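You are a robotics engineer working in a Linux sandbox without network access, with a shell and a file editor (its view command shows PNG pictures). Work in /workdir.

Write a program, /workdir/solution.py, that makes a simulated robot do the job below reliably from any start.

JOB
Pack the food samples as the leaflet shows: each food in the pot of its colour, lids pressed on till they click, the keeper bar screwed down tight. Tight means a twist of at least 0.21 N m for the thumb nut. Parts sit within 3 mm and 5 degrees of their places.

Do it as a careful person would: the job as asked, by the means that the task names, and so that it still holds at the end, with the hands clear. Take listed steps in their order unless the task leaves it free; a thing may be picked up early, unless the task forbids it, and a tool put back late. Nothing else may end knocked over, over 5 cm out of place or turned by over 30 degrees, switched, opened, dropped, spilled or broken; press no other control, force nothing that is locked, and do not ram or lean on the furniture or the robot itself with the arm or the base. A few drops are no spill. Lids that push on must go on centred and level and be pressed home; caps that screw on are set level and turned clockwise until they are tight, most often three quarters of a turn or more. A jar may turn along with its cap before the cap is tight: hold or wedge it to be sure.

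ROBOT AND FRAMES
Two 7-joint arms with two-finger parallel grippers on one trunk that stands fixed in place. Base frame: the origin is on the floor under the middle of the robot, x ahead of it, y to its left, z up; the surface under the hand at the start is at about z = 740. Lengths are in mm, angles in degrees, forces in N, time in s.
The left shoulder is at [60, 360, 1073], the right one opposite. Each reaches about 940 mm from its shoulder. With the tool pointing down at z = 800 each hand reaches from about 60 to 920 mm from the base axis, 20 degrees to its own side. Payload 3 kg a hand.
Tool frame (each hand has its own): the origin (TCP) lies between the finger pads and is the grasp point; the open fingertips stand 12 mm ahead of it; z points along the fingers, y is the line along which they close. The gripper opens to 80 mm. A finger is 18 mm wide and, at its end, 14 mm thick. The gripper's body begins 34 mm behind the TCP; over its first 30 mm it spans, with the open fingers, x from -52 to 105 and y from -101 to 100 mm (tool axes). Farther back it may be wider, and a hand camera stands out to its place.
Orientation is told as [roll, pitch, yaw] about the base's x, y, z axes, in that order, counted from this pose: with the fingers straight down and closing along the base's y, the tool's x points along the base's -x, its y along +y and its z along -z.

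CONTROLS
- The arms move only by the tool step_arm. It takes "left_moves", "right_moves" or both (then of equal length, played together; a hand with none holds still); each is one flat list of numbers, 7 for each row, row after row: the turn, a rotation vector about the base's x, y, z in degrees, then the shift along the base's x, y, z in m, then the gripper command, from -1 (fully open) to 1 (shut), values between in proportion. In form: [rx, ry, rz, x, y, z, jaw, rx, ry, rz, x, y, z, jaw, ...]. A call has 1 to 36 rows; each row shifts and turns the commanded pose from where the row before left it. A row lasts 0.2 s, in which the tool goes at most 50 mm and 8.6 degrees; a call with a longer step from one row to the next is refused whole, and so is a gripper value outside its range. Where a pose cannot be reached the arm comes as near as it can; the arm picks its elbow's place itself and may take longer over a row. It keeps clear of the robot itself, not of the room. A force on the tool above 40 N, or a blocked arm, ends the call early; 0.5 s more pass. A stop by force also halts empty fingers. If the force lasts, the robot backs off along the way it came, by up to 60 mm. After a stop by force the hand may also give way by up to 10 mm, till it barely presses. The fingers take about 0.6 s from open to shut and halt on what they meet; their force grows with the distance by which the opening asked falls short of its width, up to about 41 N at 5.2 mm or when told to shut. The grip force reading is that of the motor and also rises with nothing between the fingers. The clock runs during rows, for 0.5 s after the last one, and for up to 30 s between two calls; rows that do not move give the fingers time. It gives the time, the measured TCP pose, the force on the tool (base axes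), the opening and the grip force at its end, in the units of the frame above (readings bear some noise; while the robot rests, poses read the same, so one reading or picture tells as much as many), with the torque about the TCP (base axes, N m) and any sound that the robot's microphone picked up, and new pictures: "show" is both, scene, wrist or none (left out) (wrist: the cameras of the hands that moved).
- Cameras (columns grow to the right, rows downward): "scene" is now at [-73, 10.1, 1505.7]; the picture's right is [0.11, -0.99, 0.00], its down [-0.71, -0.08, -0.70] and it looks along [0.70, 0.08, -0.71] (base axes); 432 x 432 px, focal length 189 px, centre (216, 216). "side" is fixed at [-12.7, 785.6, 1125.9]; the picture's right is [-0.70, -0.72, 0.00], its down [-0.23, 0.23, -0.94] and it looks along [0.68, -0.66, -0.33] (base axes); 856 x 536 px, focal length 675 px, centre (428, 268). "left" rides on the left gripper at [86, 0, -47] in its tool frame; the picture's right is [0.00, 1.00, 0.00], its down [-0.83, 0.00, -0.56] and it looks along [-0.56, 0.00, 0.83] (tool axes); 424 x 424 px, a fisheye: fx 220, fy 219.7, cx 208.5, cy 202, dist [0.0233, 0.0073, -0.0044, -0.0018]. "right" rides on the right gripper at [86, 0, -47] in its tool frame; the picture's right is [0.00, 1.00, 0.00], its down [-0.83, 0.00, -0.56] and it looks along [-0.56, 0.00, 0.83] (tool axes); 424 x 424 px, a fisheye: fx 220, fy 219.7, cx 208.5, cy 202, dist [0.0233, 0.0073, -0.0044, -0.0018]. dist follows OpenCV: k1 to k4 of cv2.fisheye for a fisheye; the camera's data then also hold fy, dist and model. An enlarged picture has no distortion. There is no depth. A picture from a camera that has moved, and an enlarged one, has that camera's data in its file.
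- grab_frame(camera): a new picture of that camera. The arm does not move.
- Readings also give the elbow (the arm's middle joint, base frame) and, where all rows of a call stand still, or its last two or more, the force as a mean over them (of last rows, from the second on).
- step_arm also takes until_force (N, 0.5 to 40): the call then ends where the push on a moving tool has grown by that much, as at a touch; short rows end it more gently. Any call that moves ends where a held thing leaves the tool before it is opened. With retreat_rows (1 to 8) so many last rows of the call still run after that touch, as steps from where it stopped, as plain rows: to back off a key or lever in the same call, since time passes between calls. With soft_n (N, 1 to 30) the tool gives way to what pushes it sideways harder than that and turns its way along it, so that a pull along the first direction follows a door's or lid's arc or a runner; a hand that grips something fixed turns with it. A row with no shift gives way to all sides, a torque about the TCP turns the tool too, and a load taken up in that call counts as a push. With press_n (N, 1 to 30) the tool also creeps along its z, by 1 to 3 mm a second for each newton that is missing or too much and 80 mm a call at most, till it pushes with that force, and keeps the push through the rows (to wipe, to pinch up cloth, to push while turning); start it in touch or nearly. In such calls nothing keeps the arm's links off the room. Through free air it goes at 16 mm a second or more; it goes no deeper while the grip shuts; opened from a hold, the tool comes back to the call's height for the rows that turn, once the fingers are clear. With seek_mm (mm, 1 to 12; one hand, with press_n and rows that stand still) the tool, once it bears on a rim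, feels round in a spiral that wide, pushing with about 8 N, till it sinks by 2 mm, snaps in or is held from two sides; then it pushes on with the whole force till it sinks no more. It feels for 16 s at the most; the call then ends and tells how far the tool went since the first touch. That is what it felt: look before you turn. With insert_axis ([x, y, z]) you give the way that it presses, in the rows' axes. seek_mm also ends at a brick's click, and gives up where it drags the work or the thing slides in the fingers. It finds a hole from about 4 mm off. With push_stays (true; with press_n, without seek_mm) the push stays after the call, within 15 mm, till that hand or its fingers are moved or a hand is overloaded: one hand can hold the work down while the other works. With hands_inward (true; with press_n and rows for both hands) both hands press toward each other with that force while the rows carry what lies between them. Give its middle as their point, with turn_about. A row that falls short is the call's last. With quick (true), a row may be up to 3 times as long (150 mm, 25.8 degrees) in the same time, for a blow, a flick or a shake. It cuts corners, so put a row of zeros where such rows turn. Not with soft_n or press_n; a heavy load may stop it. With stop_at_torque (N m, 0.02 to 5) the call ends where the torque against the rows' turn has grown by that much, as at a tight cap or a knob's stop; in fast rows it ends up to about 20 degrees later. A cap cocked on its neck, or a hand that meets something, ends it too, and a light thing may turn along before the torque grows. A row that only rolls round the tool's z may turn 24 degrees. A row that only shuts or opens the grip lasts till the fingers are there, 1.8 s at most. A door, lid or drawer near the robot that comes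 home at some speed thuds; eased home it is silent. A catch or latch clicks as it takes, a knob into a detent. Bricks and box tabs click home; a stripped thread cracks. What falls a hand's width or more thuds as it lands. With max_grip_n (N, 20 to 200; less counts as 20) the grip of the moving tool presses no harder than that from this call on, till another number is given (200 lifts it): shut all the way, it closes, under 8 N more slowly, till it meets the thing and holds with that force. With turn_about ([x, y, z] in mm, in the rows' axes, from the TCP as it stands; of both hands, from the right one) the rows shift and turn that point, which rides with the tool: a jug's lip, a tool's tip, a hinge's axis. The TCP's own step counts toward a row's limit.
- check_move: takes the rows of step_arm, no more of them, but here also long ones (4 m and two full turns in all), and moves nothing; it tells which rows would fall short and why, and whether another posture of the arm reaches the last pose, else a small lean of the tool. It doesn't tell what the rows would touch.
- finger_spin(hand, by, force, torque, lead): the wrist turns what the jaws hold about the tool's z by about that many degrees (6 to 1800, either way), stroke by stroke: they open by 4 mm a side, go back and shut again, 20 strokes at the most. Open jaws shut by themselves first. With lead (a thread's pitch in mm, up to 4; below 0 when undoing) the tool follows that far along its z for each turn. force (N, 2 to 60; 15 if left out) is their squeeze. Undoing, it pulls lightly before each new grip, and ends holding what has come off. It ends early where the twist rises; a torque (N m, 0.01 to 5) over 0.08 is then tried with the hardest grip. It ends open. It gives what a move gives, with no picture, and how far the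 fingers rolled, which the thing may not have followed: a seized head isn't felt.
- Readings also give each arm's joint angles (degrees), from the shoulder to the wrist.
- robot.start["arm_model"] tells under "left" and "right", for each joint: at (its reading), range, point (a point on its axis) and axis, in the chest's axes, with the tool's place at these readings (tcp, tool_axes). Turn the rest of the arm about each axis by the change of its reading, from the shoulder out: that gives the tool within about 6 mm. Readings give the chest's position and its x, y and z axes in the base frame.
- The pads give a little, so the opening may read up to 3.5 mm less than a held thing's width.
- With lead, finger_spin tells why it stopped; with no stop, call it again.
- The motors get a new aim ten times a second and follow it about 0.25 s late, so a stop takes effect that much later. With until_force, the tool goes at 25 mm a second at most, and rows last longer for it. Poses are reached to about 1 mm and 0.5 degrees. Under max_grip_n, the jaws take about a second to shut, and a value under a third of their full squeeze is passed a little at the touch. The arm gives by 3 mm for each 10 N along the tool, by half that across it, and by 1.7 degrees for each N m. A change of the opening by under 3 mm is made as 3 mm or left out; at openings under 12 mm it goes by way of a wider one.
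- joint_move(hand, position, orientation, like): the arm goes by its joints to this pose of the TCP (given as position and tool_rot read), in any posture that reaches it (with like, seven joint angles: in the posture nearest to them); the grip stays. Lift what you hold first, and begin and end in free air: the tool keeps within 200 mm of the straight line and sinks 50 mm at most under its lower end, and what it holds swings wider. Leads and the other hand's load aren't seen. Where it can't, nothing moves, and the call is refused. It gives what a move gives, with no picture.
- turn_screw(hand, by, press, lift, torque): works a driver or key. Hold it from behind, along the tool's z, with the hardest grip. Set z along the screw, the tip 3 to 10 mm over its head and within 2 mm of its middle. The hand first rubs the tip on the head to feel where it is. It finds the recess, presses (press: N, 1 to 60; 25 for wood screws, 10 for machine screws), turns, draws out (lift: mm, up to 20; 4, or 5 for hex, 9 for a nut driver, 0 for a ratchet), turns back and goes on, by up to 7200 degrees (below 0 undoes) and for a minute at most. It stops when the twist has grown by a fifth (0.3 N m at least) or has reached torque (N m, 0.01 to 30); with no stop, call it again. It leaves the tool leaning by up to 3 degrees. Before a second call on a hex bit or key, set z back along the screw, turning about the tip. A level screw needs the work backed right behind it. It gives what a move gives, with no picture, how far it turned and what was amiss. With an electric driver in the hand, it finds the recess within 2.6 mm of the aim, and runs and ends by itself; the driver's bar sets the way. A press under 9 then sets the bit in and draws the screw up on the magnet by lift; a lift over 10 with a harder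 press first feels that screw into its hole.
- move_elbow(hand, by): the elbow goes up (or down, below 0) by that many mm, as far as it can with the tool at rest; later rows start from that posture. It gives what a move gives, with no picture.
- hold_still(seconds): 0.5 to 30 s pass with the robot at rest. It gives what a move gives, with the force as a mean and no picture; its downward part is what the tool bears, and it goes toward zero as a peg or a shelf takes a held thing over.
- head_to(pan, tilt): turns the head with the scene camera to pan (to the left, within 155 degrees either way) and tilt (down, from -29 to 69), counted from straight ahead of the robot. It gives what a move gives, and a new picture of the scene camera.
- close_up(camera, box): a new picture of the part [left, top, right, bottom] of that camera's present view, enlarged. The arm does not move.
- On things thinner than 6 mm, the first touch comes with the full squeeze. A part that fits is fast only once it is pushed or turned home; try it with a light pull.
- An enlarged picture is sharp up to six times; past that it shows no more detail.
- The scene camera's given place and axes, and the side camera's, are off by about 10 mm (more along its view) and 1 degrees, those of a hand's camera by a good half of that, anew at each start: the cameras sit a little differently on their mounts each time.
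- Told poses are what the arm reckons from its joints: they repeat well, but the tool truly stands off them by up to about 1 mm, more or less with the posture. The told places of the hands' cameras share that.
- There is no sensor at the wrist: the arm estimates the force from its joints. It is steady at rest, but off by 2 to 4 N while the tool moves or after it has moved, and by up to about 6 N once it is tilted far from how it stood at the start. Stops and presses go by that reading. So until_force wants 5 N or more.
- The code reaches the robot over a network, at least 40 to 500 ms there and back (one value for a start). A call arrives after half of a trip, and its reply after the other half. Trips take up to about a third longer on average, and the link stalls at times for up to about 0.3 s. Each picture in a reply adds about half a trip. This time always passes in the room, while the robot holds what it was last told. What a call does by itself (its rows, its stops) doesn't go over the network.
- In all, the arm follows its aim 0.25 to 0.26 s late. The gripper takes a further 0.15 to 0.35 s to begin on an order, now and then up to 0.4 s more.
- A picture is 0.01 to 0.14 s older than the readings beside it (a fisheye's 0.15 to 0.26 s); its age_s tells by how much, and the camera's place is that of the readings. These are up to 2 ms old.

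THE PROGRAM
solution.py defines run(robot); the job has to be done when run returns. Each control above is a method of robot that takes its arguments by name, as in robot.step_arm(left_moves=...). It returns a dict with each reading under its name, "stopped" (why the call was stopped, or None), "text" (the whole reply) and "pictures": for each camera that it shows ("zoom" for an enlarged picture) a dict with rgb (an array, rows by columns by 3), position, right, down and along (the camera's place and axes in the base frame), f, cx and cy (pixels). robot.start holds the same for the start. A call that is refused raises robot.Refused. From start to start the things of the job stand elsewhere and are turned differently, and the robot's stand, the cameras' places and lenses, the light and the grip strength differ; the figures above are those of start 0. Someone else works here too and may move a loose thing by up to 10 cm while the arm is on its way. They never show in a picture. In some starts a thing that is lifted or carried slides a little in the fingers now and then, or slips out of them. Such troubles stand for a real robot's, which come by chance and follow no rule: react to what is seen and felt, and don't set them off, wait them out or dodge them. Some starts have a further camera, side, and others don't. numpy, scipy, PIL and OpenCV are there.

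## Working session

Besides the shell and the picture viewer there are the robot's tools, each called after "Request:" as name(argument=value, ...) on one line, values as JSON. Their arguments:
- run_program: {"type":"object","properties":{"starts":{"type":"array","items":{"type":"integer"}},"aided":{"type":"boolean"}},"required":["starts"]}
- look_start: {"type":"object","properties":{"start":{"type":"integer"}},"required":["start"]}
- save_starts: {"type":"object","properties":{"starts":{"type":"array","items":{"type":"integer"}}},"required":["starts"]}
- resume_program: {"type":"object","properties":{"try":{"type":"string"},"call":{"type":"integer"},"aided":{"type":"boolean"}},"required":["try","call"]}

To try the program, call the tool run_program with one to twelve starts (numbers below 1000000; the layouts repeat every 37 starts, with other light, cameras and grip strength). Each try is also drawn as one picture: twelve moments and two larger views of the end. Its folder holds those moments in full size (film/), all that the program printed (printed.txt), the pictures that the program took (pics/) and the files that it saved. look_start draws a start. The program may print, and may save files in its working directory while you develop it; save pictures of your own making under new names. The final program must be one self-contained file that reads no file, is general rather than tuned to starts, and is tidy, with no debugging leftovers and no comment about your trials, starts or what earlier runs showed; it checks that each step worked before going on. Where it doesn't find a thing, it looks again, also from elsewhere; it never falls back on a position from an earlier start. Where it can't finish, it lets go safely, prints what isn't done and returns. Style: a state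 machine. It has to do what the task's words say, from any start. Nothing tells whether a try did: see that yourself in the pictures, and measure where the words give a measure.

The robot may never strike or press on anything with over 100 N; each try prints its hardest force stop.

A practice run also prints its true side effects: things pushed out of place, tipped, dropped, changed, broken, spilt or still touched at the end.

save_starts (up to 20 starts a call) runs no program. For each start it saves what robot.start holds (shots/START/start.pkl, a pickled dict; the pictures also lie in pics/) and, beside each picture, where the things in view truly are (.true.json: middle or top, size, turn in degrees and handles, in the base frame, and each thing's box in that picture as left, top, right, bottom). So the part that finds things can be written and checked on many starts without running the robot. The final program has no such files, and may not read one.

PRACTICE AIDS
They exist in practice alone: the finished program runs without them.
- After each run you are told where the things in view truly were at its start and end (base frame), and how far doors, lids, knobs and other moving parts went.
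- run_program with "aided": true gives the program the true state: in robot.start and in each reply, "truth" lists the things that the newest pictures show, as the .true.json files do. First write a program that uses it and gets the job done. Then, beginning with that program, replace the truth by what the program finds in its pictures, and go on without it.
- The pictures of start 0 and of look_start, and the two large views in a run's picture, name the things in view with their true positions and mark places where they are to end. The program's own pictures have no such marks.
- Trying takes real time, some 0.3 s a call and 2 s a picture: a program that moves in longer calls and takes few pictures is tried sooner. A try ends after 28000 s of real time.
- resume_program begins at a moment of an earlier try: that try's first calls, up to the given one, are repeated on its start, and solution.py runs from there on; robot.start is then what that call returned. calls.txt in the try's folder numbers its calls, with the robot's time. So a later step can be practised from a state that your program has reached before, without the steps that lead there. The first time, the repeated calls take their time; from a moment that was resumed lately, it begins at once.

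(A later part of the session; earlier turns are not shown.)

```bash
cd /workdir && wc -l src/*.py && cat src/a_head.py src/b_arm.py
```

```text
  103 src/a_head.py
  192 src/b_arm.py
  140 src/c_view.py
  193 src/d_shapes.py
  465 src/e_bench.py
  279 src/f_plan.py
  604 src/g_job.py
 1976 total
"""Pack the food samples as the leaflet shows.

Order of work: six pots into the carrier, each food into the pot of its colour, six lids,
the keeper bar, the thumb nut.  Lengths are in mm, angles in degrees, forces in N.
"""
from collections import namedtuple
from contextlib import suppress
from dataclasses import dataclass, field, replace
from enum import Enum, auto
from functools import lru_cache

import cv2
import numpy as np
from scipy.optimize import least_squares
from scipy.spatial.transform import Rotation

TABLE = 740.0
UP = np.array([0.0, 0.0, 1.0])


class Trouble(Exception):
    """A step did not work out; the job recovers and tries it again."""


# ---------------------------------------------------------------- geometry

def turn(yaw, pitch=0.0):
    """Rotation by pitch about y, then by yaw about z."""
    a, b = np.radians([yaw, pitch])
    ca, sa, cb, sb = np.cos(a), np.sin(a), np.cos(b), np.sin(b)
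    return np.array([[ca * cb, -sa, ca * sb], [sa * cb, ca, sa * sb], [-sb, 0.0, cb]])


def wrap(angle, period=360.0):
    return (angle + period / 2) % period - period / 2


def unit(vectors):
    return vectors / np.maximum(np.linalg.norm(vectors, axis=-1, keepdims=True), 1e-9)


def apart(a, b):
    """Horizontal distance."""
    return float(np.hypot(a[0] - b[0], a[1] - b[1]))


def lattice(*axes):
    return np.stack(np.meshgrid(*axes, indexing="ij"), -1).reshape(-1, len(axes)).astype(float)


def spread(reach, step):
    count = int(round(reach / step))
    return np.arange(-count, count + 1) * step


def ring(radius, z, count=32, centre=(0.0, 0.0)):
    a = (np.arange(count) + 0.5) * 2 * np.pi / count
    return np.stack([centre[0] + radius * np.cos(a), centre[1] + radius * np.sin(a),
                     np.full(count, float(z))], 1)


def ring_edge(radius, z, count=32, centre=(0.0, 0.0)):
    """Rows of (point, tangent) along a level circle."""
    points = ring(radius, z, count, centre)
    return np.hstack([points, np.cross(UP, points - [*centre, z]) / radius])


def line_edge(a, b, count):
    """Rows of (point, tangent) along a straight edge."""
    a, b = np.array(a, float), np.array(b, float)
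    share = (np.arange(count)[:, None] + 0.5) / count
    return np.hstack([a + share * (b - a), np.tile(unit(b - a), (count, 1))])


@dataclass(frozen=True, eq=False)
class Frame:
    """A place and its axes."""
    p: np.ndarray
    axes: np.ndarray

    @staticmethod
    def at(x, y, z, yaw=0.0, pitch=0.0):
        return Frame(np.array([x, y, z], float), turn(yaw, pitch))

    @property
    def yaw(self):
        return float(np.degrees(np.arctan2(-self.axes[0, 1], self.axes[1, 1])))

    def out(self, points):
        return np.asarray(points, float) @ self.axes.T + self.p

    def into(self, points):
        return (np.asarray(points, float) - self.p) @ self.axes

    def moved(self, shift):
        return Frame(self.p + shift, self.axes)

    def __matmul__(self, inner):
        return Frame(self.out(inner.p), self.axes @ inner.axes)

    def inverse(self):
        return Frame(-self.p @ self.axes, self.axes.T)


# ---------------------------------------------------------------- arms

FINGERS_DOWN = np.diag([-1.0, 1.0, -1.0])
FINGERTIP = 12.5        # ahead of the TCP
CAMERA = (86, 0, -47)   # in the tool frame
STRETCH = 709.0         # farthest the wrist's middle is sent from the shoulder
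TOUCH = 8.0             # force at which a feeling move ends
GENTLE = 2.8            # squeeze that holds a food
SURVEY_HEIGHT = TABLE + 320
BODY_BOXES = [((-21, -101, -100), (21, 101, -34)), ((-32, -101, -100), (32, 101, -56)),
              ((-53, -40, -100), (0, 40, -43)), ((0, -18, -110), (70, 18, -60)),
              ((68, -20, -110), (107, 20, -44)), ((-55, -55, -270), (55, 55, -100))]


def finger_boxes(gap):
    """Boxes (low corner, high corner) round both fingers, in the tool frame."""
    boxes = []
    for half, inner, outer, back, front in ((9, 0, 14, -9, FINGERTIP), (10, 2, 21, -20, -9),
                                            (11, 4, 28, -36, -20)):
        boxes.append(((-half, gap / 2 + inner, back), (half, gap / 2 + outer, front)))
        boxes.append(((-half, -gap / 2 - outer, back), (half, -gap / 2 - inner, front)))
    return boxes


@dataclass(frozen=True, eq=False)
class Pose:
    """A pose of the tool.  Lean tips the fingers toward the camera's side and keeps the jaws level."""
    p: np.ndarray
    yaw: float = 0.0
    lean: float = 0.0

    @property
    def frame(self):
        return Frame(self.p, turn(self.yaw, self.lean) @ FINGERS_DOWN)

    def raised(self, by):
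        return replace(self, p=self.p + by * UP)

    def at_height(self, z):
        return self.raised(z - self.p[2])

    def backed(self, by):
        return replace(self, p=self.frame.out([0, 0, -by]))

    def steps_to(self, goal, stride, swing=8.0):
        count = int(np.ceil(max(np.linalg.norm(goal.p - self.p) / stride,
                                np.hypot(goal.yaw - self.yaw, goal.lean - self.lean) / swing, 1)))
        return [Pose(self.p + s * (goal.p - self.p), self.yaw + s * (goal.yaw - self.yaw),
                     self.lean + s * (goal.lean - self.lean)) for s in np.arange(1, count + 1) / count]


class Arm:
    """One arm: its reach, its moves and its camera."""

    def __init__(self, robot, side):
        self.robot, self.side, self.reply = robot, side, robot.start
        model = robot.start["arm_model"][side]
        self.shoulder = (np.array(robot.start["chest position"])
                         + np.array(model["point"][0]) @ np.array(robot.start["chest axes"]))
        self.sense = -np.sign(np.dot(model["axis"][6], model["tool_axes"][2]))     # of the last joint
        self.roll_range = np.sort(self.sense * np.array(model["range"][6])) + [14, -14]
        self.rest = Pose(np.array([380.0, np.copysign(620.0, self.shoulder[1]), SURVEY_HEIGHT]))
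        self.lens = Lens()
        self.opening = min(self.gap, 80.0)
        self.sounds = ""

    def reading(self, name):
        return self.reply[f"{self.side}_{name}"]

    @property
    def gap(self):
        return self.reading("finger_gap")

    @property
    def squeeze(self):
        return self.reading("grasp_force")

    @property
    def twist(self):
        """Torque on the tool about the upright; only its changes are to be trusted."""
        return self.reading("torque")[2]

    @property
    def tool(self):
        """The measured tool frame."""
        axes = Rotation.from_euler("xyz", self.reading("tool_rot"), degrees=True).as_matrix()
        return Frame(np.array(self.reading("position"), float), axes @ FINGERS_DOWN)

    @property
    def pose(self):
        tool = self.tool
        yaw = self.sense * self.reading("joint angles")[6] + self.bearing(tool.p)
        return Pose(tool.p, yaw + wrap(tool.yaw - yaw), np.degrees(np.arctan2(tool.axes[2, 0], -tool.axes[2, 2])))

    def bearing(self, point):
        return float(np.degrees(np.arctan2(point[1] - self.shoulder[1], point[0] - self.shoulder[0])))

    def roll(self, pose):
        """Turn of the last joint at this pose, counted like the yaw."""
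        x, y, _ = pose.frame.into(self.shoulder)
        rough = pose.yaw - self.bearing(pose.p)
        return rough + wrap(np.degrees(np.arctan2(y, x)) - rough)

    def reaches(self, pose, spare=0.0):
        x, y, z = pose.frame.into(self.shoulder)
        return (250 < np.hypot(np.hypot(x, y) - 88, z + 207) < STRETCH + spare
                and self.roll_range[0] - spare < self.roll(pose) < self.roll_range[1] + spare)

    def yaws(self, point, first, period):
        """The yaws first + k * period that the wrist may be able to take at this point."""
        low, high = self.roll_range + self.bearing(point) + [-30, 30]
        return np.arange(low + (first - low) % period, high, period)

    def call(self, control, **options):
        self.reply = getattr(self.robot, control)(**options)
        self.sounds += " ".join(line for line in self.reply["text"].splitlines() if "heard" in line)
        return self.reply

    def send(self, rows, **options):
        """Send rows of turn and shift.  Returns why the arm stopped early, or None."""
        moves = [float(value) for row in rows for value in (*row[:3], *row[3:] / 1000, 1 - self.opening / 40)]
        reply = self.call("step_arm", **{f"{self.side}_moves": moves}, **options)
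        if np.any(rows) and "left the tool" in (reply["stopped"] or ""):
            raise Trouble(f"the {self.side} hand has lost what it held")
        return reply["stopped"] or ("out of reach" if "out of reach" in reply["text"] else None)

    def play(self, poses, **options):
        """Pass through these poses, setting out from where the tool is measured to be."""
        for first in range(0, len(poses), 36):
            frames = [self.tool] + [pose.frame for pose in poses[first:first + 36]]
            stop = self.send([np.append(Rotation.from_matrix(b.axes @ a.axes.T).as_rotvec(degrees=True), b.p - a.p)
                              for a, b in zip(frames, frames[1:])], **options)
            if stop:
                return stop
        return None

    def go(self, *goals, stride=42.0):
        """Through free air, by way of these poses."""
        poses = []
        for goal in goals:
            poses += (poses[-1] if poses else self.pose).steps_to(goal, stride) + [goal]
        stop = self.play(poses)
        if stop and (self.reply["stopped"] or np.linalg.norm(self.tool.p - goals[-1].p) > 3):
            raise Trouble(f"the {self.side} arm stopped: {stop}")

    def touched(self, stop):
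        if stop and not self.reply["stopped"]:
            raise Trouble(f"the {self.side} arm stopped: {stop}")
        return bool(stop)

    def feel(self, goal, force=TOUCH, stride=5.0):
        """Slowly to the goal.  True if something is met on the way."""
        return self.touched(self.play(self.pose.steps_to(goal, stride), until_force=force))

    def settle(self, goal):
        """Feel to the goal and take out what the joints' friction leaves.  True if something is met."""
        for _ in range(3):
            if self.feel(goal):
                return True
            if apart(goal.p, self.tool.p) < 0.3:
                break
        return False

    def sink(self, depth, stride, **options):
        """Straight down, or up, with no sideways correction.  True if that ends early."""
        count = int(np.ceil(max(abs(depth) / stride, 1)))
        return self.touched(self.send([np.array([0, 0, 0, 0, 0, -depth / count])] * count, **options))

    def jaws(self, opening, **options):
        self.opening = float(np.clip(opening, 0, 80))
        self.send(np.zeros((1, 6)), **options)

    def pinch(self, width):
        """Close on a soft thing a little further each time, till it is just held."""
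        for opening in width - np.arange(1.2, 8, 1.0):
            self.jaws(opening, max_grip_n=20)
            note("pinch", opening, self.gap, self.squeeze)
            if self.squeeze > GENTLE:
                return
            self.jaws(opening + 5)      # the jaws do not make small steps

    def untwist(self):
        """Take back the elbow's sideways drift, which would bring the shoulder to its end."""
        if abs(self.reading("joint angles")[2]) > 30:
            before = self.reading("joint angles")
            self.call("move_elbow", hand=self.side, by=200)
            note("untwist", self.side, np.array(before), np.array(self.reading("joint angles")))

    def look(self):
        self.send(np.zeros((2, 6)), show="wrist")
        return View(self.reply["pictures"][self.side], self.lens, self.tool, self.gap)
```

```bash
cd /workdir && cat src/g_job.py
```

```text
# ---------------------------------------------------------------- the job

class State(Enum):
    SURVEY = auto()
    CALIBRATE = auto()
    CHOOSE = auto()
    SEARCH = auto()
    APPROACH = auto()
    GRASP = auto()
    CARRY = auto()
    SET_DOWN = auto()
    SEAT = auto()
    PRESS = auto()
    CHECK = auto()
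    PRESS_AGAIN = auto()
    SPIN = auto()
    TIGHTEN = auto()
    INSPECT = auto()
    RECOVER = auto()
    GIVE_UP = auto()
    DONE = auto()


Step = namedtuple("Step", "kind colour")
STEPS = ([Step(kind, colour) for kind in ("pot", "food", "lid") for colour in WELLS]
         + [Step("bar", None), Step("nut", None)])
SURVEY_SPOTS = {"right": ((690, -200), (430, -250)), "left": ((430, 130), (690, 130), (690, 470), (430, 470))}
CALIBRATION_VIEWS = ((0, 0), (60, -10), (-60, -10), (0, -25), (0, 20))      # swing, lean
SEATS = {"pot": WELL_FLOOR, "food": POT_RIM - 7.5, "lid": LID_SEAT, "bar": BAR_SEAT, "nut": BAR_SEAT + 10}
NEAR = 28.0             # the last look is taken from this far behind a grasp
SHIFTS = [(0.0, 0.0, 0.0)] + [(x, y, 0.0) for x, y, _ in np.vstack([ring(1.2, 0, 6), ring(2.4, 0, 12)])]
TWISTS = [(0.0, 0.0, angle) for angle in (0, 1.2, -1.2, 2.4, -2.4, 3.6, -3.6)]
RIMS = {"pot": [(CARRIER_TOP, SHIFTS)], "lid": [(POT_RIM, SHIFTS)], "nut": [(STUD_TOP, SHIFTS)],
        "bar": [(STUD_TOP, SHIFTS), (PIN_TOP, TWISTS)]}
THREAD_LEAD = 1.25
TIGHT, FIRM, HARDEST = 0.3, 0.42, 0.55      # twists of the nut, in N m
MOST_SETBACKS = 8       # in one step


class Job:
    """The state machine: each state is the method of its name, and returns the next state."""

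    def __init__(self, robot):
        self.robot = robot
        self.arms = [Arm(robot, side) for side in ("right", "left")]
        self.bench = Bench()
        self.planner = Planner(self.bench, self.arms)
        self.todo = list(STEPS)
        self.views = []
        self.part = self.plan = self.last_place = None
        self.held = None        # the part's frame in the tool's, while it is in the jaws
        self.first_fit = None   # how it showed there before it was lifted
        self.grip_gap = 0.0
        self.loose_lids = []    # seated lids that have not been heard to click
        self.failed_state = None
        self.setbacks = self.attempts = 0

    def run(self, state=State.SURVEY):
        while state is not State.DONE:
            try:
                state = self.enter(state)
            except (Trouble, self.robot.Refused) as trouble:
                print(f"{state.name.lower()}: {trouble}")
                self.setbacks, self.failed_state = self.setbacks + 1, state
                state = State.RECOVER if self.setbacks <= MOST_SETBACKS else State.GIVE_UP

    def enter(self, state):
        return getattr(self, state.name.lower())()

    # ------------------------------------------------------------ helpers

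    @property
    def arm(self):
        return self.plan.arm

    @property
    def seat_frame(self):
        kind, colour = self.todo[0]
        return self.bench.carrier @ Frame.at(*WELLS.get(colour, (0, 0)), SEATS[kind])

    @property
    def beneath(self):
        """The parts that the present one is put on."""
        bench, (kind, colour) = self.bench, self.todo[0]
        return {"pot": [], "bar": bench.lids, "nut": [bench.bar]}.get(kind, [bench.pots.get(colour)])

    @property
    def foot(self):
        """Height of the held part's foot above the table."""
        return self.arm.tool.out(self.held.p)[2] - TABLE

    @property
    def holding(self):
        return self.held is not None and abs(self.arm.gap - self.grip_gap) < 5 and self.arm.squeeze > 0.9

    def load(self, arm):
        return (self.part, self.held) if self.held and arm is self.arm else None

    def move(self, arm, goal):
        arm.untwist()
        ways = self.planner.route(arm, goal, self.load(arm))
        if ways is None:
            raise Trouble(f"the {arm.side} arm finds no free way")
        arm.go(*ways)

    def park(self, arms):
        for arm in arms:
            if np.linalg.norm(arm.pose.p - arm.rest.p) > 10:
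                self.move(arm, arm.rest)

    def travel(self, arm, goal):
        """Send this arm to the goal, once the other one is out of the way."""
        self.park(other for other in self.arms if other is not arm)
        self.move(arm, goal)

    def look(self, arm):
        """A picture in which what the hand carries is masked."""
        view = arm.look()
        if self.load(arm):
            view.hide((view.tool @ self.held).out(self.part.shape.hull))
        return view

    def views_of(self, point):
        """Pictures of this place, one after the other, from all sides that an arm can reach."""
        arms = [self.arm] if self.held else sorted(self.arms, key=lambda arm: apart(arm.pose.p, point))
        past_bar = 150.0 * (self.held is not None and self.part.kind == "bar")
        for swing, side in ((0, 1), (50, -1), (-50, 1)):
            for arm in arms:
                target = np.array([*point[:2], TABLE]) + side * past_bar * turn(arm.bearing(point) + swing)[:, 1]
                pose = self.planner.vantage(arm, target, 210, swing, -10)
                if pose and apart(pose.p, target) < 120 and self.planner.route(arm, pose, self.load(arm)):
                    self.travel(arm, pose)
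                    yield self.look(arm)
                    break

    def find_carrier_again(self):
        if not any(self.bench.locate_carrier(view) for view in self.views_of(self.bench.carrier.p)):
            raise Trouble("the carrier is not in sight")

    def sighted(self, view, frame, sure):
        """Take up a new measure of the part.  False if the planned grasp no longer suits it."""
        part = self.part
        note("sight", part.name, frame.p, frame.p - part.frame.p, frame.yaw, sure)
        if not sure:
            self.lose_sight(part.frame.p)
            self.bench.update([view])
            raise Trouble(f"the {part.name} is not where it was")
        part.frame, part.seen_from = frame, np.linalg.norm(frame.p - view.eye.p)
        plan = self.planner.follow(self.plan, part)
        self.plan = plan or self.plan
        return plan is not None

    def lose_sight(self, place):
        self.last_place, self.held, self.part.frame, self.part.pitch = place, None, None, 0

    def follow_slide(self, view):
        """Take up how the part has moved in the jaws since it was gripped."""
        first = self.first_fit
        fit = self.part.track_in_hand(view, first.frame, 0.8 * first.support)
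        slide = fit.frame @ first.frame.inverse()
        shift = np.linalg.norm(slide.out(self.held.p) - self.held.p)
        swing = np.degrees(Rotation.from_matrix(slide.axes).magnitude())
        note("in hand", slide.out(self.held.p) - self.held.p, swing, first.support, fit.support, fit.count, self.arm.gap)
        if fit.support > 0.7 * first.support and (shift > 1.5 or swing > 2.5):
            self.held, self.first_fit = slide @ self.held, first._replace(frame=fit.frame)

    def holding_pose(self, place, height, hop=(0.0, 0.0, 0.0)):
        """The pose in which the held part stands level over the place, its foot at this height."""
        point = np.array([place.p[0] + hop[0], place.p[1] + hop[1], TABLE + height])
        return level_pose(self.held, point, self.plan.place.yaw + hop[2])

    def aim(self, place):
        """Suit the planned placing to how the part really lies in the jaws."""
        yaw = self.planner.delivery(self.plan, self.part, self.held, place, [] if self.plan.stop else self.beneath)
        if yaw is None:
            raise Trouble(f"held like this, the {self.part.name} cannot be put in its place")
        self.plan = self.plan._replace(place=replace(self.plan.place, yaw=yaw))

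    def find_way_in(self, place, rim, hops, offset):
        """Lower the part past a rim, trying small hops till it sinks.  Returns the offset that worked."""
        arm = self.arm
        for hop in hops:
            goal = self.holding_pose(place, rim + 2.5, offset + hop)
            if self.foot > rim + 12 and arm.feel(goal.raised(5)) or arm.settle(goal):
                raise Trouble(f"something is in the way of the {self.part.name}")
            arm.sink(7, 1.5, until_force=6)
            note("hop", np.array(hop), self.foot - rim, (arm.tool.p - goal.p)[:2], np.array(arm.reading("wrist_force")))
            if self.foot < rim - 2.5:
                return offset + hop
            arm.sink(-4, 4)
        raise Trouble(f"the {self.part.name} does not find its way in")

    def let_go(self, spare=RELEASE_SPARE + 1):
        arm = self.arm
        push = arm.reading("wrist_force")[2]
        if push > 6:
            arm.sink(-0.3 * (push - 2), 3.0)
        self.part.frame, self.part.seen_from = arm.tool @ self.held, np.inf
        self.last_place, self.held = self.part.frame.p, None
        arm.jaws(arm.gap + spare)
        note("released", np.array(arm.reading("wrist_force")), arm.gap, arm.sounds)
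        self.withdraw()

    def withdraw(self):
        self.arm.go(self.arm.pose.backed(12), stride=6)
        self.arm.go(self.arm.pose.backed(HOVER - 12), stride=30)

    def in_place(self, view):
        """Whether this view shows the present part where it belongs."""
        bench, part = self.bench, self.part
        bench.locate_carrier(view)
        if part.kind == "food":
            return bench.filled(view, self.beneath[0])
        frame, score = bench.measure(view, part, self.seat_frame, 5)
        note("check", part.name, frame.p - self.seat_frame.p, score)
        return score > (0.3 if part.kind == "pot" else 0.5) and apart(frame.p, self.seat_frame.p) < 4

    def next_step(self):
        self.todo.pop(0)
        self.planner.failed, self.last_place = [], None
        self.setbacks = self.attempts = 0
        return State.CHOOSE

    def stroke(self, yaw):
        """Turn the nut a little, with a light push that keeps the carrier still.

        Returns the highest twist felt on the way and the twist that it held at the end.
        """
        arm = self.arm
        arm.settle(Pose(np.array([*self.bench.carrier.p[:2], arm.pose.p[2]]), yaw))
        slack, peak = arm.twist, 0.0
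        arm.jaws(0, max_grip_n=200)
        if abs(arm.gap - self.grip_gap) > 4:
            raise Trouble("the jaws do not hold the thumb nut")
        height = arm.pose.p[2]
        arm.sink(3, 3)
        out = []
        for _ in range(8):
            arm.send([np.array([0, 0, -2.5, 0, 0, 0])])
            peak = max(peak, arm.twist - slack); out.append(arm.twist - slack)
            if peak > HARDEST:
                break
        wound, push = arm.twist, arm.reading("wrist_force")[2]
        arm.jaws(44)
        held = wound - arm.twist
        arm.sink(arm.pose.p[2] - height, 4)
        note("stroke", yaw, arm.pose.yaw, np.array(out), held, push, arm.pose.p, arm.sounds.count("pop"), arm.sounds.count("snap"))
        return peak, held

    # ------------------------------------------------------------ states

    def survey(self):
        """Look over the table with both hands, balance their colours and find the carrier."""
        for arm in self.arms:
            arm.go(arm.pose.at_height(SURVEY_HEIGHT))
        self.views = []
        for arm in self.arms:
            views = []
            for x, y in SURVEY_SPOTS[arm.side]:
                arm.go(Pose(np.array([x, y, SURVEY_HEIGHT]), 12.0 * self.setbacks * (-1) ** self.setbacks))
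                views.append(arm.look())
            arm.go(arm.rest)
            if arm.lens.gain is None:
                arm.lens.gain = TABLE_COLOUR / table_colour(views)
            self.views += views
        for view in self.views:
            view.refresh()
        self.bench.carrier = find_carrier(self.views)
        if self.bench.carrier is None:
            raise Trouble("the carrier is not in sight")
        self.bench.find_furniture(self.views)
        return State.CALIBRATE

    def calibrate(self):
        """Learn how each camera sits on its hand from views of the carrier, then find the parts."""
        bench = self.bench
        for arm in self.arms:
            views, frames = [], []
            for swing, lean in CALIBRATION_VIEWS:
                pose = self.planner.vantage(arm, bench.carrier.out([0, 0, CARRIER_TOP]), 165, swing, lean)
                if pose:
                    self.travel(arm, pose)
                    view = arm.look()
                    fit = fit_empty_carrier(view, bench.carrier, 32)
                    note("calib view", swing, lean, fit.support, fit.count)
                    if fit.support > 0.5:
                        views.append(view)
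                        frames.append(fit.frame)
            carrier, miss = calibrate(arm.lens, views, frames) if len(views) > 2 else (None, np.inf)
            note("calib", arm.side, miss, arm.lens.error, carrier and carrier.p, carrier and carrier.yaw)
            if miss > 0.5:
                arm.lens.error = np.zeros(7)
                raise Trouble(f"the {arm.side} camera does not agree with itself")
            bench.carrier = carrier
        for view in self.views:
            view.refresh()
        bench.find_furniture(self.views)
        bench.update(self.views)
        bench.stood = [part.frame.p for part in bench.parts if part.frame] + [bench.carrier.p]
        self.views, self.setbacks = [], 0
        return State.CHOOSE

    def choose(self):
        """Take up the leaflet's next step."""
        if self.loose_lids:
            return State.PRESS_AGAIN
        if not self.todo:
            return State.INSPECT
        bench, (kind, colour) = self.bench, self.todo[0]
        if kind == "lid":
            self.part = min((lid for lid in bench.lids if not lid.seated),
                            key=lambda lid: apart(lid.frame.p, bench.carrier.p) if lid.frame else np.inf)
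        else:
            self.part = {"pot": bench.pots.get(colour), "food": bench.foods.get(colour),
                         "bar": bench.bar, "nut": bench.nut}[kind]
        if self.part.seated:            # the nut is on its thread
            return State.TIGHTEN
        return State.APPROACH if self.part.frame else State.SEARCH

    def search(self):
        """Look for the part: first round the place where it was, then all over the table."""
        bench, part = self.bench, self.part
        spots = list(lattice([520, 780], [-300, -50, 200, 450], [TABLE]))
        if self.last_place is not None:
            spots = [self.last_place] + sorted(spots, key=lambda spot: apart(spot, self.last_place))
        for arm in self.arms:
            arm.opening = 80.0
        for spot in spots:
            views = list(self.views_of(spot))
            if views and part.kind == "food":
                bench.find_tray(views)
            bench.update(views, part)
            if part.frame and part.pitch and apart(part.frame.p, spot) > 30:
                self.lose_sight(part.frame.p)       # which way it lies shows better from close by
                bench.update(views + list(self.views_of(self.last_place)), part)
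            if part.frame:
                return State.APPROACH
        print(f"the {part.name} is nowhere to be seen")
        return State.GIVE_UP

    def approach(self):
        """Plan the move of the part and look at it from above the grasp."""
        bench, part = self.bench, self.part
        self.attempts += 1
        plan = self.planner.plan(part, self.seat_frame, self.beneath)
        if plan is None or self.attempts > 2 * MOST_SETBACKS:
            self.lose_sight(part.frame.p)
            raise Trouble(f"no arm can bring the {part.name} to its place")
        self.plan = plan
        note("plan", part.name, part.pitch, plan.arm.side, plan.cost, plan.pick, plan.place, plan.stop and plan.stop.p)
        self.arm.opening = min(grip_width(part, part.frame, plan.pick.yaw) + GRIPS[part.kind].spare, 80.0)
        self.travel(self.arm, plan.pick.backed(HOVER))
        view = self.arm.look()
        bench.update([view])
        frame, score = bench.measure(view, part, part.frame, 8)
        note("score", score)
        return State.GRASP if self.sighted(view, frame, score > (0.3 if part.pitch else 0.4)) else State.APPROACH

    def grasp(self):
        """Go down round the part, look once more, take it and lift it."""
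        arm, part = self.arm, self.part
        if arm.feel(self.plan.pick.backed(NEAR)):
            raise Trouble(f"something is in the way to the {part.name}")
        view = arm.look()
        fit = part.track(view, part.frame, 4)
        note("support", fit.support, fit.count)
        if not self.sighted(view, fit.frame, fit.support > 0.45):
            arm.go(arm.pose.backed(HOVER - NEAR))
            return State.APPROACH
        pick = self.plan.pick
        if arm.feel(pick.backed(NEAR - 5)) or arm.feel(pick):
            raise Trouble(f"something is in the way to the {part.name}")
        width = grip_width(part, part.frame, pick.yaw)
        if part.kind == "food":
            arm.pinch(width)
        else:
            arm.jaws(0, max_grip_n=GRIPS[part.kind].force)
        note("gripped", arm.gap, width, arm.squeeze, arm.tool.p - pick.p)
        if arm.squeeze < GENTLE or not min(width, 2 * part.radius) - 6 < arm.gap < width + 4:
            raise Trouble(f"the jaws do not hold the {part.name}")
        view = arm.look()
        yaw = part.frame.yaw if part.shape.period else pick.yaw
        skew = wrap(pick.yaw - yaw, 90)     # the closing jaws may have turned it by as much
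        fit = part.track(view, Frame.at(*part.frame.p, yaw), 3, np.linspace(0, skew, 1 + int(abs(skew) / 2)))
        self.held, self.grip_gap = view.tool.inverse() @ fit.frame, arm.gap
        self.first_fit = None if part.kind == "food" or part.pitch else part.track_in_hand(view, self.held, 0.0)
        note("held", self.held.p, fit.frame.p - part.frame.p, fit.frame.yaw - yaw, fit.support, fit.count)
        arm.go(pick.raised(12), stride=6)
        arm.go(pick.raised(CARRY_FOOT - part.frame.p[2]), stride=30)
        return State.CARRY

    def carry(self):
        """Bring the part over its place and see how it lies in the jaws and where the place now is."""
        arm, part, place = self.arm, self.part, self.plan.stop or self.seat_frame
        if part.kind == "pot" and part.pitch:
            part.pitch, self.held = turned_over(part, self.held, self.plan.place.lean)
        self.aim(place)
        self.travel(arm, self.holding_pose(place, CARRY_FOOT - TABLE))
        view = arm.look()
        if not self.holding:
            raise Trouble(f"the {part.name} has slipped out")
        if self.first_fit:
            self.follow_slide(view)
        if self.plan.stop:
            return State.SET_DOWN
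        view.hide((view.tool @ self.held).out(part.shape.hull))
        if not self.bench.locate_carrier(view):
            self.find_carrier_again()
            self.aim(self.seat_frame)
            self.travel(arm, self.holding_pose(self.seat_frame, CARRY_FOOT - TABLE))
        elif apart(place.p, self.seat_frame.p) > 6:
            raise Trouble("the carrier has been moved")
        self.aim(self.seat_frame)
        return State.SEAT

    def set_down(self):
        """Put the part on the spot from which it is taken up anew; a tipped pot comes to rest by itself."""
        arm, part, stop = self.arm, self.part, self.plan.stop
        if arm.feel(self.holding_pose(stop, stop.p[2] - TABLE + 9)):
            raise Trouble(f"something is in the way of the {part.name}")
        arm.sink(9.5, 1.5, until_force=6)
        note("set down", self.foot, np.array(arm.reading("wrist_force")))
        self.let_go(2 * RELEASE_SPARE)
        part.frame = Frame.at(*part.frame.p[:2], stop.p[2], part.frame.yaw)
        part.pitch = 90 * round(part.pitch / 90)
        return State.APPROACH

    def seat(self):
        """Lower the part into its place, past each rim that it has to find."""
        arm, part, place = self.arm, self.part, self.seat_frame
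        arm.sounds = ""
        if part.kind == "food":
            if arm.settle(self.holding_pose(place, SEATS["food"])):
                raise Trouble(f"the {part.name} does not go into its pot")
        else:
            offset = np.zeros(3)
            for rim, hops in RIMS[part.kind]:
                offset = self.find_way_in(place, rim, hops, offset)
            rest = SEATS[part.kind] + {"nut": 7, "lid": 1}.get(part.kind, 0)
            arm.sink(self.foot - rest - 3, 4, until_force=TOUCH + 4) or arm.sink(6, 1.5, until_force=TOUCH)
            note("down", self.foot - rest, np.array(arm.reading("wrist_force")))
            if not -2.2 < self.foot - rest < 3:
                raise Trouble(f"the {part.name} does not come to rest in its place")
        if not self.holding:
            raise Trouble(f"the {part.name} has slipped out")
        if part.kind == "lid":
            return State.PRESS
        if part.kind == "nut":
            return State.SPIN
        self.let_go()
        return State.CHECK

    def press(self):
        """Push the lid home till it clicks."""
        arm = self.arm
        for _ in range(14):
            if "snap" in arm.sounds:
                self.let_go()
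                return State.CHECK
            if arm.reading("wrist_force")[2] > 33 or self.foot < LID_SEAT - 6:
                break
            arm.sink(1.5, 1.0)
            note("press", self.foot - LID_SEAT, np.array(arm.reading("wrist_force")), arm.sounds)
        raise Trouble("the lid does not click")

    def check(self):
        """See that the part sits where it belongs, from elsewhere too if there is doubt."""
        part = self.part
        if not (self.in_place(self.arm.look()) or any(map(self.in_place, self.views_of(self.seat_frame.p)))):
            self.lose_sight(self.seat_frame.p)
            raise Trouble(f"the {part.name} is not in its place")
        part.frame, part.seated = self.seat_frame, True
        if part.kind == "food":
            part.frame = part.frame.moved((POT_FLOOR - SEATS["food"]) * UP)
        if part.kind == "lid" and "snap" not in self.arm.sounds:
            self.loose_lids.append(part)
        return self.next_step()

    def press_again(self):
        """Press on a lid that may not be home, with the shut fingertips."""
        arm, top = self.arm, self.loose_lids[0].frame.out([0, 0, LID.size[2] + FINGERTIP + 1])
        cloud = self.bench.obstacles(*self.bench.lids, *self.bench.pots.values())
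        rated = [(self.planner.rate(arm, Pose(top, yaw), 0, cloud, 0), yaw) for yaw in arm.yaws(top, 0, 15)]
        _, yaw = min((entry for entry in rated if entry[0] is not None), default=(None, None))
        if yaw is None:
            raise Trouble("a lid cannot be reached")
        arm.opening = 0.0
        self.travel(arm, Pose(top + 50 * UP, yaw))
        if arm.feel(Pose(top + 8 * UP, yaw)) or not arm.sink(22, 1.0, until_force=26):
            raise Trouble("a lid is not on its pot")
        note("pressed again", arm.tool.p - top, np.array(arm.reading("wrist_force")), arm.sounds[-40:])
        self.withdraw()
        self.loose_lids.pop(0)
        return State.CHOOSE

    def spin(self):
        """Run the nut down its thread till it meets the bar."""
        arm, self.held = self.arm, None
        self.part.frame, self.part.seated = self.seat_frame, True
        for _ in range(5):
            reply = arm.call("finger_spin", hand=arm.side, by=720, force=20, torque=0.08, lead=THREAD_LEAD)
            arm.opening = arm.gap
            note("spin", reply["fingers rolled"], reply["strokes"], arm.tool.p, arm.gap)
            if reply["stopped"]:
                return State.TIGHTEN
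        raise Trouble("the nut does not come down on the bar")

    def tighten(self):
        """Turn the nut in short strokes: it rubs on the bar for a while before it comes to its stop."""
        arm, bench = self.arm, self.bench
        above = grasp_pose(bench.nut, self.seat_frame, 0, 0)
        first, last = arm.bearing(above.p) + arm.roll_range[::-1] + [-15, 30]
        arm.opening, arm.sounds = 44.0, ""
        if apart(arm.pose.p, above.p) > 5 or arm.pose.p[2] > above.p[2] + 15:
            self.travel(arm, Pose(above.p + 60 * UP, first))
        arm.go(Pose(np.array([*above.p[:2], arm.pose.p[2]]), first))
        if arm.feel(Pose(above.p, first - 6)):
            raise Trouble("something is in the way to the thumb nut")
        firm, tightest = 0, 0.0
        while firm < 3 and tightest < 2 * TIGHT and arm.pose.yaw > last:
            before = bench.carrier
            peak, held = self.stroke(arm.pose.yaw)
            view = arm.look()
            view.hide(self.seat_frame.out(NUT.hull))
            if bench.locate_carrier(view) and wrap(before.yaw - bench.carrier.yaw) > 5:
                break                       # the carrier has begun to turn along
            firm, tightest = (firm + 1 if peak > FIRM else 0), max(tightest, held)
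        arm.call("hold_still", seconds=2.0)
        if arm.sounds.count("pop") > arm.sounds.count("snap"):
            self.loose_lids = list(bench.lids)
        self.withdraw()
        if tightest < TIGHT:
            raise Trouble("the nut is not tight yet")
        return self.next_step()

    def inspect(self):
        """A last look at the packed carrier, and the hands away from it."""
        bench, unseen = self.bench, [*self.bench.lids, self.bench.bar, self.bench.nut]
        for view in self.views_of(bench.carrier.p):
            if bench.locate_carrier(view):
                fits = {part: part.track(view, part.frame, 3) for part in unseen}
                note("inspect", *[f"{p.kind} {f.support:.2f} {apart(f.frame.p, p.frame.p):.1f}" for p, f in fits.items()])
                unseen = [part for part, fit in fits.items()
                          if fit.support < 0.4 or apart(fit.frame.p, part.frame.p) > 3]
            if not unseen:
                break
        for part in unseen:
            print(f"not seen in its place: {part.name}")
        self.park(self.arms)
        return State.DONE

    def recover(self):
        """Get clear of what went wrong and decide how to go on."""
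        if not self.bench.stood:
            return State.SURVEY
        if self.plan is None:
            return State.CHOOSE
        arm, part = self.arm, self.part
        if self.held:
            arm.call("hold_still", seconds=1.0)
        if self.holding:
            if self.foot < CARRY_FOOT - TABLE - 2:
                arm.go(arm.pose.raised(CARRY_FOOT - TABLE - self.foot), stride=8)
            if self.setbacks % 2 == 0 or self.plan.stop:
                self.planner.failed.append((arm, self.plan.place))
                self.plan = self.planner.lay_by(self.plan, part, self.held) or self.plan
            return State.CARRY
        lost_at_seat = self.held and self.failed_state in (State.SEAT, State.PRESS)
        if self.held:
            self.lose_sight(arm.tool.p)
        elif part.frame and self.failed_state in (State.APPROACH, State.GRASP):
            self.planner.failed.append((arm, self.plan.pick))
        if arm.tool.p[2] < CARRY_FOOT + 30:
            if self.failed_state is not State.PRESS_AGAIN:
                arm.jaws(max(arm.opening, arm.gap + RELEASE_SPARE))
            self.withdraw()
        return State.CHECK if lost_at_seat and part.kind != "nut" else State.CHOOSE

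    def give_up(self):
        """Put down what is held, take the hands away and tell what is left."""
        left = [" ".join(filter(None, reversed(step))) for step in self.todo] + ["lid pressed home"] * len(self.loose_lids)
        print("not done:", ", ".join(left) or "the last look")
        for stage in (self.recover, self.unload, lambda: self.park(self.arms)):
            with suppress(Trouble, self.robot.Refused):
                stage()
        return State.DONE

    def unload(self):
        """Lay the held part on a free spot, or else on whatever is beneath the hand."""
        plan = self.holding and self.planner.lay_by(self.plan, self.part, self.held)
        if plan:
            self.plan = plan
            with suppress(Trouble):
                self.carry()
                self.set_down()
        if self.holding:
            self.arm.sink(self.foot, 4, until_force=6)
            self.let_go()


def run(robot):
    Job(robot).run()
```

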